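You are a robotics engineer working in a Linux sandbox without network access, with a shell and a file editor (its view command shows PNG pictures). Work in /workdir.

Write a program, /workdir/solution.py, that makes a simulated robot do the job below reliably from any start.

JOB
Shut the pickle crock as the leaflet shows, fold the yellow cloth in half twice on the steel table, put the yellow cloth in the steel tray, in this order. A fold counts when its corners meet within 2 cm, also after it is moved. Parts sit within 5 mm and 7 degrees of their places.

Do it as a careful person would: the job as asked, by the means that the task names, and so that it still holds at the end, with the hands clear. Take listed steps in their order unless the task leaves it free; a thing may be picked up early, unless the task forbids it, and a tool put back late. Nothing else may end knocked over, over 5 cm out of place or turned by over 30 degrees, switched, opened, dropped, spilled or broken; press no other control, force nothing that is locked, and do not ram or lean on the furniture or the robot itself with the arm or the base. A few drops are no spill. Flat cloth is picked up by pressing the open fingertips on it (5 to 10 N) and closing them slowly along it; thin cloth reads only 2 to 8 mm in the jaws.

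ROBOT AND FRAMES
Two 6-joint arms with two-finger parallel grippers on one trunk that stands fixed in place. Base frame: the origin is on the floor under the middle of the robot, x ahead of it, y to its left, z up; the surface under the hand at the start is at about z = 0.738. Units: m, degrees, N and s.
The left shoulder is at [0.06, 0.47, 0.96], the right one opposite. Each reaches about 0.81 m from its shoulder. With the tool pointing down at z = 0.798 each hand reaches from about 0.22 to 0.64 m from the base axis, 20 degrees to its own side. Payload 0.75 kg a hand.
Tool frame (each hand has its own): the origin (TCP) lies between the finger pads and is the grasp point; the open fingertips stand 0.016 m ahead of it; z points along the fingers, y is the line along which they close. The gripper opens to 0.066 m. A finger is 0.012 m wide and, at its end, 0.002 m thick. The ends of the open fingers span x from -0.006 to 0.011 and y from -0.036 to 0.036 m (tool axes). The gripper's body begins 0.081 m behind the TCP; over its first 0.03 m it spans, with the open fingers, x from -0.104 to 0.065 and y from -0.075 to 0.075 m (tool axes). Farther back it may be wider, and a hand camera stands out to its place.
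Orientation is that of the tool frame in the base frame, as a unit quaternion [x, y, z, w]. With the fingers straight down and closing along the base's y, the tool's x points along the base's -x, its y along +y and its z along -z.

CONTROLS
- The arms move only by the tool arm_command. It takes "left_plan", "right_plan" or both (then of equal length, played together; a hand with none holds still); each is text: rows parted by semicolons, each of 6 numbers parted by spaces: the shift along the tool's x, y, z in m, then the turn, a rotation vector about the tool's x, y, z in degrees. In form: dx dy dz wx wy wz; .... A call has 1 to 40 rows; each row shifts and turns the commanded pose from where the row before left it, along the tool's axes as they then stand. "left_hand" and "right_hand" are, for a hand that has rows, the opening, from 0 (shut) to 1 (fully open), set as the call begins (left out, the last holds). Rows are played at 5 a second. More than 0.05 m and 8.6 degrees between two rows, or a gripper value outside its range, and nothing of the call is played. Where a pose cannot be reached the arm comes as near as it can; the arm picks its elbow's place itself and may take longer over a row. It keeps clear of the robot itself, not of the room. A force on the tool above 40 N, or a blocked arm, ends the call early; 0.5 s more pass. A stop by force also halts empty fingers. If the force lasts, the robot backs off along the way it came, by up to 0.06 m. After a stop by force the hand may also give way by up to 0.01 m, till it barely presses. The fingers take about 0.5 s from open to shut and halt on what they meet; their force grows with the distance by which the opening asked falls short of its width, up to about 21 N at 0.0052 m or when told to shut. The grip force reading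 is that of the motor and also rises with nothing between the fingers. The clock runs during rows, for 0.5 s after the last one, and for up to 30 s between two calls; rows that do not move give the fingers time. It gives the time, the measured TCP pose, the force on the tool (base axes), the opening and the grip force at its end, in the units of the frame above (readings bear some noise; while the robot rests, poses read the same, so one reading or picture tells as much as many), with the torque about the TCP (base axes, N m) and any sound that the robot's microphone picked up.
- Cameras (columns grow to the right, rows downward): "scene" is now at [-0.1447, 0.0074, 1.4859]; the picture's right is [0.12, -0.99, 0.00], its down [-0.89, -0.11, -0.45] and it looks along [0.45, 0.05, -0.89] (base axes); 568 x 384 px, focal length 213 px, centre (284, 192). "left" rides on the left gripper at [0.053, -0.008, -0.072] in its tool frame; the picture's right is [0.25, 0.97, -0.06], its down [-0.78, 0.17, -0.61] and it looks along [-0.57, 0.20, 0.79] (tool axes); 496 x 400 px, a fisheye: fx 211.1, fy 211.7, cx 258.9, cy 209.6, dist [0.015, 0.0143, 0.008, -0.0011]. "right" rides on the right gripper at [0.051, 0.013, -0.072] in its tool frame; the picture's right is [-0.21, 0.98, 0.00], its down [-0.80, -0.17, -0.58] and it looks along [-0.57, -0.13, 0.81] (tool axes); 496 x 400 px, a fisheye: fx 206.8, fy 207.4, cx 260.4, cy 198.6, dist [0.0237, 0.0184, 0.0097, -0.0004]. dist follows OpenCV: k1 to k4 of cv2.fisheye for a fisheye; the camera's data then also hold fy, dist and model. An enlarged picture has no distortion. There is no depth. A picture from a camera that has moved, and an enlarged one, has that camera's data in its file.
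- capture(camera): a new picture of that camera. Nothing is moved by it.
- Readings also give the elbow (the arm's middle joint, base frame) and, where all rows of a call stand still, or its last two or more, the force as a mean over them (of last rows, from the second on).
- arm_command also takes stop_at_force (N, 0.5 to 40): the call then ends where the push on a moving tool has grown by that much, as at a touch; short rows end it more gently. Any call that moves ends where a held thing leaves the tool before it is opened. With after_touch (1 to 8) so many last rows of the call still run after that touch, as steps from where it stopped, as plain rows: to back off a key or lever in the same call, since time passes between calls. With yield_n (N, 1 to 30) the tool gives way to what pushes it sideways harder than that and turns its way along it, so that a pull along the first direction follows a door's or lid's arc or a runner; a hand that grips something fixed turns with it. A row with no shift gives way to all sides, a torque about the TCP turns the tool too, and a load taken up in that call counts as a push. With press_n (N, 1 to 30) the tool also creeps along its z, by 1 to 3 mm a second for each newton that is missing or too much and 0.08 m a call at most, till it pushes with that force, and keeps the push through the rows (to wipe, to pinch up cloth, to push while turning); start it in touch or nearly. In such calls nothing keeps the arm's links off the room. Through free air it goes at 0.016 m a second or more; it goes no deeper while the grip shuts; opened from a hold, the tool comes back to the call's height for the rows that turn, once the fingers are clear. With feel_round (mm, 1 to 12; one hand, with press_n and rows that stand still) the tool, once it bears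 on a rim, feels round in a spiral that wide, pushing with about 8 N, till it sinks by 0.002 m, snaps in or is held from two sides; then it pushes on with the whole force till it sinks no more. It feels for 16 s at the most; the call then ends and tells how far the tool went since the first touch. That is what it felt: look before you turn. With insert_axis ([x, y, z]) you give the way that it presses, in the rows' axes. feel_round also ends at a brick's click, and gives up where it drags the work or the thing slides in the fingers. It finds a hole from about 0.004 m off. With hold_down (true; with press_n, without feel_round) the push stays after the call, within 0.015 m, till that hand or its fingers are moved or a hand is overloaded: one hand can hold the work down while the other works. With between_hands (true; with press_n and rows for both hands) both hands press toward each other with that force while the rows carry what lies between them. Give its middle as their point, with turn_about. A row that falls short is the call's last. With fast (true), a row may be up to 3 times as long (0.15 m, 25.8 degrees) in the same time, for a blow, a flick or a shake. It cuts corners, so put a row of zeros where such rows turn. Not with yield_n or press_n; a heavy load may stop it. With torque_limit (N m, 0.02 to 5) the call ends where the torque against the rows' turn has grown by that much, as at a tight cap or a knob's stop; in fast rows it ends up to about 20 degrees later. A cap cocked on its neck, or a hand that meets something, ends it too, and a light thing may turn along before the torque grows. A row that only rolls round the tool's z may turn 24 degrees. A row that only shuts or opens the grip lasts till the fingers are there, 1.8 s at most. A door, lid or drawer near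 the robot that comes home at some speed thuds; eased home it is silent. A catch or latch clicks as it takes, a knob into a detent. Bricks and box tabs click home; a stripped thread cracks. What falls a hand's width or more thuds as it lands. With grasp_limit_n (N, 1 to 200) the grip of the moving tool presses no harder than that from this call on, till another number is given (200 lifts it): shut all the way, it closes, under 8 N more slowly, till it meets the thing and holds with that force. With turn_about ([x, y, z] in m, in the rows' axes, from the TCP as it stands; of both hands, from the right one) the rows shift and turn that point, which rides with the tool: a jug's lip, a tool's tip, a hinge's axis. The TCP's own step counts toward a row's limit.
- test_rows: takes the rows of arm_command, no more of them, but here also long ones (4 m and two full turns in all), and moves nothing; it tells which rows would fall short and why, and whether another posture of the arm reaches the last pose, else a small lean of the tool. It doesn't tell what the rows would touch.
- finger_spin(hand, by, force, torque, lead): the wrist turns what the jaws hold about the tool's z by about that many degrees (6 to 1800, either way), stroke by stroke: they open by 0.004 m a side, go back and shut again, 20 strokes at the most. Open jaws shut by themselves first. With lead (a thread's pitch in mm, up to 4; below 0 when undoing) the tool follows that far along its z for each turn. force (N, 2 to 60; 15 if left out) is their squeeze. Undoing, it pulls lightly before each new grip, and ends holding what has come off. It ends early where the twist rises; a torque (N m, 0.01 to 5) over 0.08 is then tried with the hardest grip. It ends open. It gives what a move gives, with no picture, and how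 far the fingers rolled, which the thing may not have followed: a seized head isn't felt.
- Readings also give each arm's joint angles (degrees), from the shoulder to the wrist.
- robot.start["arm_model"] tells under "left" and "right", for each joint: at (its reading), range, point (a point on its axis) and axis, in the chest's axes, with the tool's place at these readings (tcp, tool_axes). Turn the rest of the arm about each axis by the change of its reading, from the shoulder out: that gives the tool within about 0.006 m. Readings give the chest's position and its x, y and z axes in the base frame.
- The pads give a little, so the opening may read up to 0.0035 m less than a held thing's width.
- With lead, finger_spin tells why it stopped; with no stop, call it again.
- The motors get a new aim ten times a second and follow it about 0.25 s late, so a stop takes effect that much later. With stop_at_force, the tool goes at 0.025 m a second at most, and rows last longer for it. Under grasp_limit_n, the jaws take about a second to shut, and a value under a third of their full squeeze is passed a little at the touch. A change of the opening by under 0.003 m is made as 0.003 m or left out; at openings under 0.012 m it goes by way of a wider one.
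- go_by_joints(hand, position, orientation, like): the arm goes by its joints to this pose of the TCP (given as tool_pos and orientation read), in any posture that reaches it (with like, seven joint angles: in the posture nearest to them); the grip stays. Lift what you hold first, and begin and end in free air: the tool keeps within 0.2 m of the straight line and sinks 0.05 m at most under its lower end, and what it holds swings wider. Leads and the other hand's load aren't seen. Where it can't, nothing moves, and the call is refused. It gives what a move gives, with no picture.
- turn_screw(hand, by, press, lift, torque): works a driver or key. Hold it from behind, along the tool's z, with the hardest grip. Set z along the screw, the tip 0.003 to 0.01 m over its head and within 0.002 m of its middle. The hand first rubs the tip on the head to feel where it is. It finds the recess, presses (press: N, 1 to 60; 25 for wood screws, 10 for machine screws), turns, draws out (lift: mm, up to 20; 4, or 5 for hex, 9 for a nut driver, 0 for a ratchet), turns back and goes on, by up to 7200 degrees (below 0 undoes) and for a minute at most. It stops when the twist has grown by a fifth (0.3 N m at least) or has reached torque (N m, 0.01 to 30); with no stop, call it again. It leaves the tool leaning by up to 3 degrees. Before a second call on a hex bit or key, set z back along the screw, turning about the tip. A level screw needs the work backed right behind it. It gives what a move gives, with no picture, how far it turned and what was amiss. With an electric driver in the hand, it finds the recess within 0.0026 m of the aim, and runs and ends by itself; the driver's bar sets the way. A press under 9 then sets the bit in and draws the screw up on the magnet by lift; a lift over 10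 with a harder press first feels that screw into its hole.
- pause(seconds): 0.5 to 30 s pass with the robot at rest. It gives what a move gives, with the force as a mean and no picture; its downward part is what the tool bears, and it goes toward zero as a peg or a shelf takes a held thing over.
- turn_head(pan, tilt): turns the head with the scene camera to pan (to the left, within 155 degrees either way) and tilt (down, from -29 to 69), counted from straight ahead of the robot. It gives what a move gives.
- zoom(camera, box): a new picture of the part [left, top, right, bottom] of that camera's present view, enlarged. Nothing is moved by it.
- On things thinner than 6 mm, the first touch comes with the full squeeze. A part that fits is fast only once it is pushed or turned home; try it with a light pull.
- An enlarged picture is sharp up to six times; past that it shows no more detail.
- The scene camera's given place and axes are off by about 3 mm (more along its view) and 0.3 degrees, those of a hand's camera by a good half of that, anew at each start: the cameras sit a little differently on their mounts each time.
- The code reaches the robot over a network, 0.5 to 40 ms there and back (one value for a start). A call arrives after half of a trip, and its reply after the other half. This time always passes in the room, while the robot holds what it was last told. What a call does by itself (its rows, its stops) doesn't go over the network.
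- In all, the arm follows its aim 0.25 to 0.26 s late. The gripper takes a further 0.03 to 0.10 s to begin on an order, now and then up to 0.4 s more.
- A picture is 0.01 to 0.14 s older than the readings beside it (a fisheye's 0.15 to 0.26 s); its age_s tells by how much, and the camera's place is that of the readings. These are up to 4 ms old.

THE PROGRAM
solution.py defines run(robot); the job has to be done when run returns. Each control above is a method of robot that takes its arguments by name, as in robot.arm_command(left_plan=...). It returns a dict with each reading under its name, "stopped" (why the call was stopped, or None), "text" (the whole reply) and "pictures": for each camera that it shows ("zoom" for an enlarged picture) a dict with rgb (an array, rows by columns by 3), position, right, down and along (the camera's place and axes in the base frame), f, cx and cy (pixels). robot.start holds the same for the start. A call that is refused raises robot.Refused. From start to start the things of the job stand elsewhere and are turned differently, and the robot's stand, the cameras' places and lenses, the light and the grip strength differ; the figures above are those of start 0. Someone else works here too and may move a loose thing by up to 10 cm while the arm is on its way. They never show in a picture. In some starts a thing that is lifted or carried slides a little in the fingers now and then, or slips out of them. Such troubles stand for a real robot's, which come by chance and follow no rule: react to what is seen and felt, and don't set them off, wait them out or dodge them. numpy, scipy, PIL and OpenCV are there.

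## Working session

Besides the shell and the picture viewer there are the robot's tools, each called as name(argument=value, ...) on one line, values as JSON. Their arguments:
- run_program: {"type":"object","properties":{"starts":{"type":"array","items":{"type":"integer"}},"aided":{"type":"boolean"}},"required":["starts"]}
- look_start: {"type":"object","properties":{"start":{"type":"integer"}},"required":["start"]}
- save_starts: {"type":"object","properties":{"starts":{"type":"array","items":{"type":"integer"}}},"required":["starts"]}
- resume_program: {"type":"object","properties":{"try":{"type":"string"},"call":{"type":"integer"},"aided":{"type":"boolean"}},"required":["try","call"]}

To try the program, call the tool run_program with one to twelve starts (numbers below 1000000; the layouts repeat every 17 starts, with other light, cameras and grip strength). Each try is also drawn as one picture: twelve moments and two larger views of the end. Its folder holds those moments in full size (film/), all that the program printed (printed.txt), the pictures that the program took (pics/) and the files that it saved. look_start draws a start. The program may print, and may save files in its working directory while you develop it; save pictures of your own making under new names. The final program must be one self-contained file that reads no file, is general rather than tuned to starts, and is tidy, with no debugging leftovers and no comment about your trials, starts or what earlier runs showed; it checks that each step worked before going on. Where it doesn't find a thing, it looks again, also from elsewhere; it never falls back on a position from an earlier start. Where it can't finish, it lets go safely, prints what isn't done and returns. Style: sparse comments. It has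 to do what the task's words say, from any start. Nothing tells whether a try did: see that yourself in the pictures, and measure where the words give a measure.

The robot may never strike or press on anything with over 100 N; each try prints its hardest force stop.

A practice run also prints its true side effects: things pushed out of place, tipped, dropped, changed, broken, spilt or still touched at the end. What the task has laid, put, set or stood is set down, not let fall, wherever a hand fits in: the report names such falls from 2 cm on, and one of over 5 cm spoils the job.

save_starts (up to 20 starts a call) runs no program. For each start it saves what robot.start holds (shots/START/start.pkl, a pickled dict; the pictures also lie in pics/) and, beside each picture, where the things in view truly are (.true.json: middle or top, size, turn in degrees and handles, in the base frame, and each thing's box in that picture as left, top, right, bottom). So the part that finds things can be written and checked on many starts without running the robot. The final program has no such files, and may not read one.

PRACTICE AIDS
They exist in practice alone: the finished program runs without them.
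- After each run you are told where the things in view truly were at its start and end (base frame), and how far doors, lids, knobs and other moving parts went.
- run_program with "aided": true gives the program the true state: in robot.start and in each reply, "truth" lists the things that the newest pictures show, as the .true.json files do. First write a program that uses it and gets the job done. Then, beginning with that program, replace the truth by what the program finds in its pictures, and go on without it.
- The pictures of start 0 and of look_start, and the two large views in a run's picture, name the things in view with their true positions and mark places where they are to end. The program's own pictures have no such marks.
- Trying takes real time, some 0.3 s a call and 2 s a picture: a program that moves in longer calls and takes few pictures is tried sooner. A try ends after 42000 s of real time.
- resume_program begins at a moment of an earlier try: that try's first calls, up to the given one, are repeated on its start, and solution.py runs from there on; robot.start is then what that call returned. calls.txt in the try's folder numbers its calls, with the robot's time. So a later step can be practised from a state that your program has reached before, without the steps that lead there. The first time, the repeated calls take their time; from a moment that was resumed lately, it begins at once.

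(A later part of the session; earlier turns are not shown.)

```bash
cd /workdir/dev; EX='calib\|look\|pinch\|press\| far\|STOP' ./dd 42 0 3 5 6 10 12 | tr -s ' ' | tr -d '[]'
```

```text
== 0
50 T 0 23 | w 0.0 0.0 z -69 e 2 | w 7.6 1.9 z 8 e 10
77 T 3 28 | w 3.5 2.7 z 2 e 2 | w 3.8 2.4 z 19 e 14
113 drawn T 281 139 126 280 151 141  241 -229 135  428 -258 1 471 137 1 1.9 2.4
118 corners 7 0 4 3
120 corners 3 0 4 3
127 FOLD1 -23 -5 -19 11 14 13 1 1 0.52
151 T 5 23 | w 6.7 5.4 pre -22 z -69 -72 e 4 1 | w 4.9 4.6 pre -20 z -61 -75 e 15 1
173 T 5 30 | w 2.7 5.4 pre -22 z  19 -71 e 19 1 | w 10.8 4.1 pre -16 z  7 -64 e 22 8
199 T 5 41 | w 6.2 5.1 pre -18 z 33 -2 e 32 6 | w 10.3 4.9 pre -5 z 19 -7 e 24 2
== 3
49 T 3 23 | w 4.9 2.4 z -4 e 1 | w 4.6 1.8 z 11 e 7
72 T 0 28 | w 1.8 1.8 z 10 e 4 | w 1.4 1.4 z 16 e 4
102 drawn T 256 207 124 256 213 147  271 -162 139  461 -166 0 453 230 1 2.1 1.8
107 corners 8 3 4 2
109 corners 8 3 3 2
116 FOLD1 -12 -7 -3 10 2 2 0 1 0.51
141 T 5 41 | w 6.3 4.9 pre -12 z  27 -15 e 14 0 | w 5.3 4.9 pre -3 z -70 -68 e 2 4
161 T 5 23 | w 4.6 4.2 pre 0 z  28 -18 e 14 0 | w 4.2 4.6 pre 5 z  -8 -69 e 0 0
== 5
47 T 0 23 | w 0.0 0.0 z -70 e 1 | w 8.0 1.1 z 10 e 11
74 T 3 28 | w 2.7 2.7 z 14 e 6 | w 3.4 3.8 z -58 e 16
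96 drawn T 274 119 125 273 129 150  254 -240 138  472 -256 1 482 143 1 2.3 1.5
101 corners  5 -2 3 1
103 corners  5 -6 -14 -3
110 FOLD1 -18 -30 -32 10 19 6 1 2 0.55
== 6
44 T 3 23 | w 2.0 2.0 z -64 e 1 | w 10.2 10.2 z 1 e 1
64 T 0 28 | w 2.0 2.0 z 4 e 9 | w 1.7 1.7 z 13 e 2
94 drawn T 253 101 120 251 115 128  264 -277 122  469 -264 1 426 127 1 2. 2.
99 corners  6 -2  7 -1
101 corners -9 -5  6 -3
108 FOLD1  -7 -11 -30 0  4 15 1 1 0.53
132 T 5 23 | w 5.1 5.1 pre -9 z -61 -73 e 13 1 | w 6.5 5.1 pre -30 z -69 -71 e 6 4
156 T 5 30 | w 5.1 4.8 pre -9 z -54 -72 e 19 1 | w 4.8 4.8 pre -20 z 18 9 e 26 8
179 T 5 41 | w 4.8 4.8 pre -2 z 43 -7 e 39 1 | w 11.2 10.9 pre -14 z  27 -14 e 43 6
== 10
50 T 0 23 | w 2.1 0.3 z -73 e 1 | w 6.4 1.8 z 1 e 9
78 T 3 28 | w 6.2 2.1 z 0 e 5 | w 7.2 2.6 z 14 e 7
101 drawn T 252 224 128 247 228 153  276 -145 145  492 -125 1 440 269 2 2. 1.8
106 corners  8 -1 9 0
108 corners  8 -1 8 0
115 FOLD1 -20 -16 -25 0 4 3 1 2 0.52
141 T 5 41 | w 5.3 4.9 pre -22 z  28 -11 e 11 1 | w 4.9 5.3 pre -25 z  -4 -68 e 1 1
== 12
51 T 3 23 | w 3.5 3.5 z -70 e 2 | w 2.0 2.0 z -65 e 5
76 T 0 28 | w 1.4 1.4 z 14 e 5 | w 1.2 1.2 z 8 e 15
101 drawn T 270 258 127 266 274 136  248 -112 142  454 -136 0 473 262 1 1.7 1.7
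106 corners 10 2 9 4
108 corners 9 2 8 4
115 FOLD1 -30 1 -17 12 4 7 0 1 0.53
```

```bash
cd /workdir; ls; ls dev; wc -l dev/m_*.py
```

```text
__pycache__
dev
pics
runs
shots
solution.py
start0
v
a1.py
a10.py
a11.py
a12.py
a13.py
a14.py
a15.py
a16.py
a17.py
a18.py
a19.py
a2.py
a20.py
a21.py
a22.py
a3.py
a4.py
a5.py
a6.py
a7.py
a8.py
a9.py
base.py
cal.pkl
dd
env.py
f1.py
f2.py
ids.py
kin.py
last.py
lay.py
lg.py
m_cloth.py
m_motion.py
m_scene.py
m_vision.py
mk
mont.py
o1.txt
o2.txt
old
rec.py
show.py
survey.py
t1.py
t10.py
t11.py
t12.py
t13.py
t14.py
t15.py
t16.py
t17.py
t18.py
t19.py
t2.py
t20.py
t21.py
t22.py
t23.py
t24.py
t25.py
t26.py
t27.py
t28.py
t29.py
t3.py
t30.py
t31.py
t4.py
t5.py
t6.py
t7.py
t8.py
t9.py
x.py
  232 dev/m_cloth.py
  222 dev/m_motion.py
  131 dev/m_scene.py
  190 dev/m_vision.py
  775 total
```

```bash
cd /workdir/dev; cat m_motion.py m_vision.py
```

```text
"""Shuts the pickle crock, folds the yellow cloth twice and lays it in the steel tray."""
from dataclasses import dataclass
from functools import cached_property
from itertools import product

import cv2
import numpy as np
from scipy import ndimage as ndi
from scipy.optimize import least_squares
from scipy.spatial.transform import Rotation as Rot

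UP = np.array([0.0, 0.0, 1.0])
DOWN = Rot.from_quat([0, 1, 0, 0])
HANDS = ("left", "right")

# Arm and gripper (m)
UPPER_ARM, FOREARM, HAND_LENGTH = 0.30588, 0.3, 0.19975
TIP = 0.016
FULL_OPENING = 0.066
HAND_BOXES = (((-0.024, 0.024), 0.045, (-0.081, -0.035)), ((-0.036, 0.036), 0.075, (-0.105, -0.081)),
              ((-0.036, 0.036), 0.036, (-0.235, -0.105)), ((0.045, 0.068), 0.022, (-0.095, -0.06)),
              ((-0.117, -0.07), 0.024, (-0.135, -0.085)))
HAND_POINTS = np.array([point for x, y, z in HAND_BOXES
                        for point in product(np.linspace(*x, 4), np.linspace(-y, y, 9), np.linspace(*z, 4))])


class Setback(Exception):
    """A step did not work out."""


# ---------------------------------------------------------------- geometry

def length(v):
    return np.linalg.norm(v, axis=-1)


def unit(v):
    return v / np.maximum(length(v), 1e-12)[..., None]


def level(v):
    return v * np.array([1.0, 1.0, 0.0])


def at_height(p, z):
    return np.array([p[0], p[1], z])


def heading(v):
    return np.arctan2(v[1], v[0])


def direction(angle):
    return np.array([np.cos(angle), np.sin(angle), 0.0])


def wrap(angle, period=2 * np.pi):
    return (angle + period / 2) % period - period / 2


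def attitude(yaw, lean=0.0):
    """Fingers down, closing across the heading `yaw`, their tips swung along it by `lean`."""
    return Rot.from_euler("ZY", [yaw, -lean]) * DOWN


def grid(centre, yaw, half_x, half_y, cell):
    a, b = np.meshgrid(np.arange(-half_x, half_x, cell), np.arange(-half_y, half_y, cell), indexing="ij")
    return centre + a[..., None] * direction(yaw) + b[..., None] * direction(yaw + np.pi / 2)


def box_corners(centre, yaw, size):
    return np.array([centre + direction(yaw) * size[0] * a / 2 + direction(yaw + np.pi / 2) * size[1] * b / 2
                     for a, b in ((-1, -1), (1, -1), (1, 1), (-1, 1))])


# ---------------------------------------------------------------- motion

class Arm:
    """One arm. `pos` and `rot` are its calibrated pose; `reading` and `aim` are in the motors' terms."""

    def __init__(self, name, start):
        self.name = name
        self.side = 1 if name == "left" else -1
        self.shoulder = np.add(start["chest position"], start["arm_model"][name]["point"][1])
        self.errors = np.zeros(17)
        self.lead = np.zeros(3)
        self.read(start)
        self.aim = self.reading

    def read(self, reply):
        self.reading = np.array(reply[self.name + "_tool_pos"], float), Rot.from_quat(reply[self.name + "_orientation"])
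        self.pos, self.rot = self.corrected(*self.reading)
        self.force = np.array(reply.get(self.name + "_mean force", reply[self.name + "_wrist_force"]))
        self.push, self.torque = self.force[2], np.array(reply[self.name + "_ft_torque"])
        self.width = reply[self.name + "_gripper_width"]

    def links(self, pos, rot):
        wrist = pos - HAND_LENGTH * rot.apply(UP)
        out = wrist - self.shoulder
        span = min(length(out), UPPER_ARM + FOREARM - 1e-6)
        slope = np.arccos(unit(out)[2]) - np.arccos((UPPER_ARM ** 2 + span ** 2 - FOREARM ** 2) / (2 * UPPER_ARM * span))
        return self.shoulder + UPPER_ARM * (np.sin(slope) * unit(level(out)) + np.cos(slope) * UP), wrist

    def error_basis(self, pos, rot):
        """How joint offsets, sag, and shifts of tool and base move the tool: one twist a column."""
        elbow, wrist = self.links(pos, rot)
        axes = rot.as_matrix().T
        across, fore = unit(np.cross(UP, wrist - self.shoulder)), unit(wrist - elbow)
        hinges = [(UP, self.shoulder), (across, self.shoulder), (across, elbow), (fore, wrist),
                  (unit(np.cross(fore, axes[2])), wrist), *((axis, pos) for axis in axes)]
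        turns = [np.r_[np.cross(axis, pos - point), axis] for axis, point in hinges]
        ahead = np.cross(across, UP)
        sags = [turns[1] * (unit(elbow - self.shoulder) @ ahead - 0.5), turns[2] * (fore @ ahead - 1),
                turns[4] * (axes[2] @ ahead)]
        return np.transpose(turns + sags + [np.r_[axis, 0, 0, 0] for axis in (*axes, *np.eye(3))])

    def likely_errors(self):
        """Maps unit normals to the arm's own errors, which mostly cancel at the fingertips."""
        spread = np.r_[0.025, 0.015, 0.02, 0.04, 0.035, 0.003, 0.003, 0.05, [0.005] * 3, [0.0015] * 3]
        shift = self.error_basis(np.array([0.42, 0.22 * self.side, 0.88]), attitude(-0.3 * self.side))[:3, :14] / 0.002
        return np.linalg.cholesky(np.linalg.inv(np.diag(spread ** -2) + shift.T @ shift))

    def corrected(self, pos, rot):
        twist = self.error_basis(pos, rot) @ self.errors
        return pos + twist[:3], Rot.from_rotvec(twist[3:]) * rot

    def uncorrected(self, pos, rot):
        raw = pos, rot
        for _ in range(3):
            twist = self.error_basis(*raw) @ self.errors
            raw = pos - twist[:3], Rot.from_rotvec(-twist[3:]) * rot
        return raw

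    def reaches(self, pos, rot, spare=0.012):
        pos, rot = self.uncorrected(pos, rot)
        pos = pos + spare * unit(level(pos - self.shoulder))
        elbow, wrist = self.links(pos, rot)
        return (length(wrist - self.shoulder) < UPPER_ARM + FOREARM and elbow[2] > self.shoulder[2] + 0.05
                and unit(wrist - elbow) @ rot.apply(UP) > -0.53)

    def bearing(self, pos):
        return heading(pos - self.shoulder)


class Body:
    """Moves the arms through poses given in the base frame."""

    RUN_UP = ((-0.008, 0.025), (-0.008, 0.025), (-0.003, 0.025), (0.0015, 0.02), (0.0015, 0.012), (0, 0.005), (0, 0))

    def __init__(self, robot):
        self.robot = robot
        self.arms = self.left, self.right = [Arm(name, robot.start) for name in HANDS]

    def send(self, rows, still=False, **options):
        """Plays up to 40 commanded poses an arm."""
        for arm, poses in rows.items():
            steps = []
            for pos, rot in poses:
                back = arm.aim[1].inv()
                steps.append([*back.apply(pos - arm.aim[0]), *(back * rot).as_rotvec(degrees=True)])
                arm.aim = pos, rot
            options[arm.name + "_plan"] = ";".join(" ".join(f"{v:.6f}" for v in step) for step in steps)
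        reply = self.robot.arm_command(**options)
        for arm in self.arms:
            arm.read(reply)
        short = [arm for arm in rows if f"{arm.name} hand out of reach" in reply["text"]]
        failed = reply["stopped"] or short and not still
        for arm in rows if failed else short:
            arm.aim, arm.lead = arm.reading, np.zeros(3)
        if failed and not still:
            raise Setback(reply["stopped"] or "a pose is out of reach")

    def move(self, paths, speed=0.18, rest=0, opening=None, **options):
        """Takes each arm through its list of poses; the lists are equally long and run in step."""
        step = speed / 5
        turn = min(0.14, 5 * step)
        rows = {arm: [arm.aim] for arm in paths}
        for goals in zip(*paths.values()):
            legs = []
            for arm, (pos, rot) in zip(paths, goals):
                (here, held), (pos, rot) = rows[arm][-1], arm.uncorrected(pos, rot)
                legs.append((arm, here, held, pos + arm.lead - here, (held.inv() * rot).as_rotvec()))
            count = int(np.ceil(max(max(length(d) / step, length(w) / turn, 1) for *_, d, w in legs)))
            for arm, here, held, d, w in legs:
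                rows[arm] += [(here + d * k, held * Rot.from_rotvec(w * k)) for k in np.arange(1, count + 1) / count]
        rows = {arm: poses[1:] + poses[-1:] * rest for arm, poses in rows.items()}
        if opening is not None:
            options.update({arm.name + "_hand": opening / FULL_OPENING for arm in paths})
        for first in range(0, max(map(len, rows.values())), 40):
            self.send({arm: poses[first:first + 40] for arm, poses in rows.items()}, **options)

    def drag(self, paths, speed=0.05):
        """Moves on with the present lead over the true pose, and so with the present push."""
        leads = {arm: arm.lead for arm in paths}
        for arm in paths:
            arm.lead = arm.aim[0] - arm.reading[0]
        self.move({arm: [(pos, arm.aim[1] * arm.reading[1].inv() * rot) for pos, rot in poses] for arm, poses in paths.items()},
                  speed, rest=2)
        for arm in paths:
            arm.lead = leads[arm]

    def shift(self, offsets, speed=0.05, rest=0):
        count = int(np.ceil(max(max(length(d) for d in offsets.values()) * 5 / speed, 1)))
        shares = np.minimum(np.arange(1, count + rest + 1) / count, 1)
        self.send({arm: [(arm.aim[0] + d * k, arm.aim[1]) for k in shares] for arm, d in offsets.items()})

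    def grip(self, arms, opening, rows=3, force=200):
        self.send({arm: [arm.aim] * rows for arm in arms}, still=True, grasp_limit_n=force,
                  **{arm.name + "_hand": opening / FULL_OPENING for arm in arms})

    def settle(self, goals, within=0.0015, tries=5):
        """Comes down onto the goals by the same short run-up until the joints' friction is made up for."""
        for _ in range(tries):
            aside = {arm: direction(arm.bearing(pos) + np.pi / 2) for arm, (pos, _) in goals.items()}
            self.move({arm: [(pos + y * aside[arm] + z * UP, rot) for y, z in self.RUN_UP]
                       for arm, (pos, rot) in goals.items()}, speed=0.12, rest=2)
            misses = {arm: pos - arm.pos for arm, (pos, _) in goals.items()}
            goals = {arm: goal for arm, goal in goals.items() if length(misses[arm] * [1, 1, 0.2]) > within}
            if not goals:
                return
            for arm in goals:
                arm.lead = np.clip(arm.lead + 0.8 * misses[arm], -0.015, 0.015)


# ---------------------------------------------------------------- pictures

LEAST_STEP = {"light": 0.04, "line": 0.03, "warm": 0.07, "yellow": 0.1, "stone": 0.15}


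class View:
    """A picture, its camera, and the maps in which edges are sought."""

    def __init__(self, picture, distance=0.25):
        self.rgb = picture["rgb"]
        self.given = (np.array(picture["position"], float),
                      Rot.from_matrix(np.transpose([picture[k] for k in ("right", "down", "along")])))
        self.pos, self.axes = self.given[0], self.given[1].as_matrix()
        self.focal = np.array([picture["f"], picture.get("fy", picture["f"])])
        self.centre = np.array([picture["cx"], picture["cy"]]) - 0.5
        self.fisheye = picture.get("dist") if picture.get("model") == "fisheye" else None
        self.size = np.array(self.rgb.shape[1::-1])
        self.scale = picture["f"] / distance
        soft = cv2.GaussianBlur(self.rgb.astype(np.float32), (0, 0), 0.8)
        red, green, blue = np.moveaxis(soft, 2, 0)
        self.dark = (soft.max(2) < 0.27 * np.percentile(soft.max(2), 90)).astype(np.float32)
        self.light = np.log(soft.mean(2) + 15)
        self.warm = 2 * (red - blue) / (red + blue + 30)
        self.yellow = 2 * (np.minimum(red, green) - blue) / (green + blue + 30)
        self.ruddy = (red - green) / np.maximum(red - blue, 10)

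    @cached_property
    def stone(self):
        """About 1 where the picture is speckled, 0 on plain faces, steps and thin lines."""
        def disc(width):
            return cv2.getStructuringElement(cv2.MORPH_ELLIPSE, (2 * round(width * self.scale / 2) + 3,) * 2)

        grain = disc(0.0035)
        speckle = cv2.morphologyEx(self.light, cv2.MORPH_CLOSE, grain) - cv2.morphologyEx(self.light, cv2.MORPH_OPEN, grain)
        speckle = cv2.morphologyEx(cv2.morphologyEx(speckle, cv2.MORPH_CLOSE, grain), cv2.MORPH_OPEN, disc(0.007))
        return cv2.GaussianBlur(np.clip(speckle / 0.25 - 0.4, 0, 1), (0, 0), 1.0)

    def correct(self, about, twist):
        turn = Rot.from_rotvec(twist[3:])
        self.pos, self.axes = about + twist[:3] + turn.apply(self.given[0] - about), (turn * self.given[1]).as_matrix()

    def lens(self, angle):
        return angle * (1 + sum(k * angle ** (2 * i + 2) for i, k in enumerate(self.fisheye)))

    def pixel(self, points):
        q = (np.asarray(points) - self.pos) @ self.axes
        if self.fisheye is None:
            return q[..., :2] / np.maximum(q[..., 2:], 1e-4) * self.focal + self.centre
        angle = np.arctan2(length(q[..., :2]), q[..., 2])[..., None]
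        return unit(q[..., :2]) * self.lens(np.minimum(angle, 1.6)) * self.focal + self.centre

    def ray(self, pixels):
        m = (np.asarray(pixels, float) - self.centre) / self.focal
        return unit(np.concatenate([m, np.ones_like(m[..., :1])], -1)) @ self.axes.T

    def point(self, pixels, z):
        d = self.ray(pixels)
        return self.pos + d * (z - self.pos[2]) / np.minimum(d[..., 2:], -1e-3)

    def shows(self, pixels, margin=3):
        return np.all((pixels > margin) & (pixels < self.size - 1 - margin), axis=-1)


class Eyes:
    """Takes pictures of places given in the base frame."""

    def __init__(self, robot, body):
        self.robot = robot
        self.scene = View(robot.start["pictures"]["scene"])
        self.riding = {}
        for arm in body.arms:
            view = self.riding[arm] = View(robot.start["pictures"][arm.name])
            view.pos, view.axes = arm.rot.inv().apply(view.pos - arm.pos), arm.rot.inv().as_matrix() @ view.axes

    def capture(self, camera):
        return View(self.robot.capture(camera=camera)["pictures"][camera])

    def turn_head(self, pan, tilt):
        self.robot.turn_head(pan=pan, tilt=tilt)
        self.robot.pause(seconds=0.5)
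        self.scene = self.capture("scene")

    def zoom(self, point, half_width, arm=None):
        """An enlarged picture from the scene camera, or from that arm's."""
        camera = self.riding[arm] if arm else self.scene
        point = arm.rot.inv().apply(point - arm.pos) if arm else point
        distance = length(point - camera.pos) if arm else (point - camera.pos) @ camera.axes[:, 2]
        half = np.minimum(camera.focal * half_width / distance * [1, 1 if arm else 0.676], camera.size / 2)
        middle = np.clip(camera.pixel(point), half, camera.size - half)
        reply = self.robot.zoom(camera=arm.name if arm else "scene", box=[int(v) for v in (*middle - half, *middle + half)])
        view = View(reply["pictures"]["zoom"], distance)
        if arm:
            view.correct(arm.reading[0], arm.error_basis(*arm.reading) @ arm.errors)
        return view


def sample(image, pixels):
    return ndi.map_coordinates(image, [pixels[..., 1], pixels[..., 0]], order=1, mode="nearest")


def polygon_edge(corners, count=30):
    """Points and tangents along a polygon that runs counter-clockwise."""
    sides = np.roll(corners, -1, 0) - corners
    share = np.linspace(0.06, 0.94, count)[None, :, None]
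    return (corners[:, None] + share * sides[:, None]).reshape(-1, 3), np.repeat(unit(sides), count, 0)


def round_edge(view, foot, axis, profile, hole=False, count=60):
    """The outline of a turned shape, or of a bore, given as circles of (radius, height)."""
    angle = np.linspace(0, 2 * np.pi, count, endpoint=False)[:, None]
    first = unit(np.cross([0, 1, 0], axis))
    out = np.cos(angle) * first + np.sin(angle) * np.cross(axis, first)
    (radii, heights), eye, sign = np.transpose(profile), view.pos - foot, -1 if hole else 1
    best = (sign * (radii - (out @ eye)[:, None]) / (eye @ axis - heights)).argmax(1)
    return foot + radii[best, None] * out + heights[best, None] * axis, sign * np.cross(axis, out)


def edge_normals(view, points, tangents):
    at = view.pixel(points)
    along = unit(view.pixel(points + 1e-4 * tangents) - at)
    return at, along[..., ::-1] * [-1, 1]


def find_edges(view, points, tangents, kind, reach):
    """For each model point the strongest fall of a map across the edge: pixels, normals, validity."""
    at, normal = edge_normals(view, points, tangents)
    steps = np.arange(-reach - 1, reach + 2.0)
    line = at[:, None] + steps[None, :, None] * normal[:, None]
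    profile = sample(getattr(view, "light" if kind == "line" else kind), line)
    fall = profile[:, :-2] - profile[:, 2:]
    fall = abs(fall) if kind == "line" else fall
    best = fall.argmax(1)
    good = (best > 0) & (best < 2 * reach)
    best = np.clip(best, 1, 2 * reach - 1)
    a, b, c = (fall[np.arange(len(best)), best + k] for k in (-1, 0, 1))
    hit = at + (best - reach + np.clip(0.5 * (a - c) / (a - 2 * b + c - 1e-9), -1, 1))[:, None] * normal
    good &= (b > LEAST_STEP[kind]) & view.shows(hit) & (sample(view.dark, hit + 4 * normal) < 0.5)
    return hit, normal, good


def edge_misses(view, points, found):
    hit, normal, good = found
    return ((view.pixel(points) - hit) * normal).sum(1)[good]


def robust(miss, scale):
    return np.sign(miss) * np.sqrt(np.log1p((miss / scale) ** 2))


def fit_edges(views, model, guess, spread, reaches=(10, 6, 3, 3), start=None):
    """Fits model(x, view) -> [(points, tangents, map)]; returns x and the share of points that agree."""
    guess, spread = np.array(guess, float), np.array(spread, float)
    x = guess if start is None else start
    for reach in reaches:
        found = [[find_edges(v, *edge, reach) for edge in model(x, v)] for v in views]

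        def misses(x):
            return np.concatenate([edge_misses(v, edge[0], f) for v, fs in zip(views, found)
                                   for edge, f in zip(model(x, v), fs)])

        scaled = least_squares(lambda s: np.r_[robust(misses(guess + s * spread), reach / 4), s],
                               (x - guess) / spread, max_nfev=10).x
        x = guess + scaled * spread
    return x, np.sum(abs(misses(x)) < reach / 2) / sum(len(f[2]) for fs in found for f in fs)


def find_rectangle(view, centre, span, size, signed, avoid):
    """The best place and yaw for a level rectangle's outline near `centre`."""
    cell, best = 0.003, (-np.inf, None, None)
    half = np.round(np.array(size[:2]) / cell / 2).astype(int)
    light = ndi.grey_closing(view.light, 9) if signed else view.light
    for yaw in np.radians(np.arange(-45, 45.1, 1.5)):
        points = grid(centre, yaw, *span, cell)
        pixels = view.pixel(points)
        top = sample(light, pixels)
        plain = view.shows(pixels) & (sample(avoid, pixels) < 0.5)
        score = 0
        for axis in (0, 1):
            slope = np.gradient(top, axis=axis) * plain
            for side in (-1, 1):
                edge = np.clip(-side * slope, -0.03, 0.03) if signed else np.minimum(abs(slope), 0.08)
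                edge = ndi.uniform_filter1d(edge, int(1.8 * half[1 - axis]), 1 - axis, mode="constant")
                edge = ndi.shift(edge, -side * half[axis] * np.eye(2)[axis], order=0)
                score = score + np.sqrt(np.maximum(ndi.maximum_filter1d(edge, 3, axis) + 0.3 * edge, 0))
        at = np.unravel_index(score.argmax(), score.shape)
        if score[at] > best[0]:
            best = (score[at], points[at], yaw)
    return best[1:]
```

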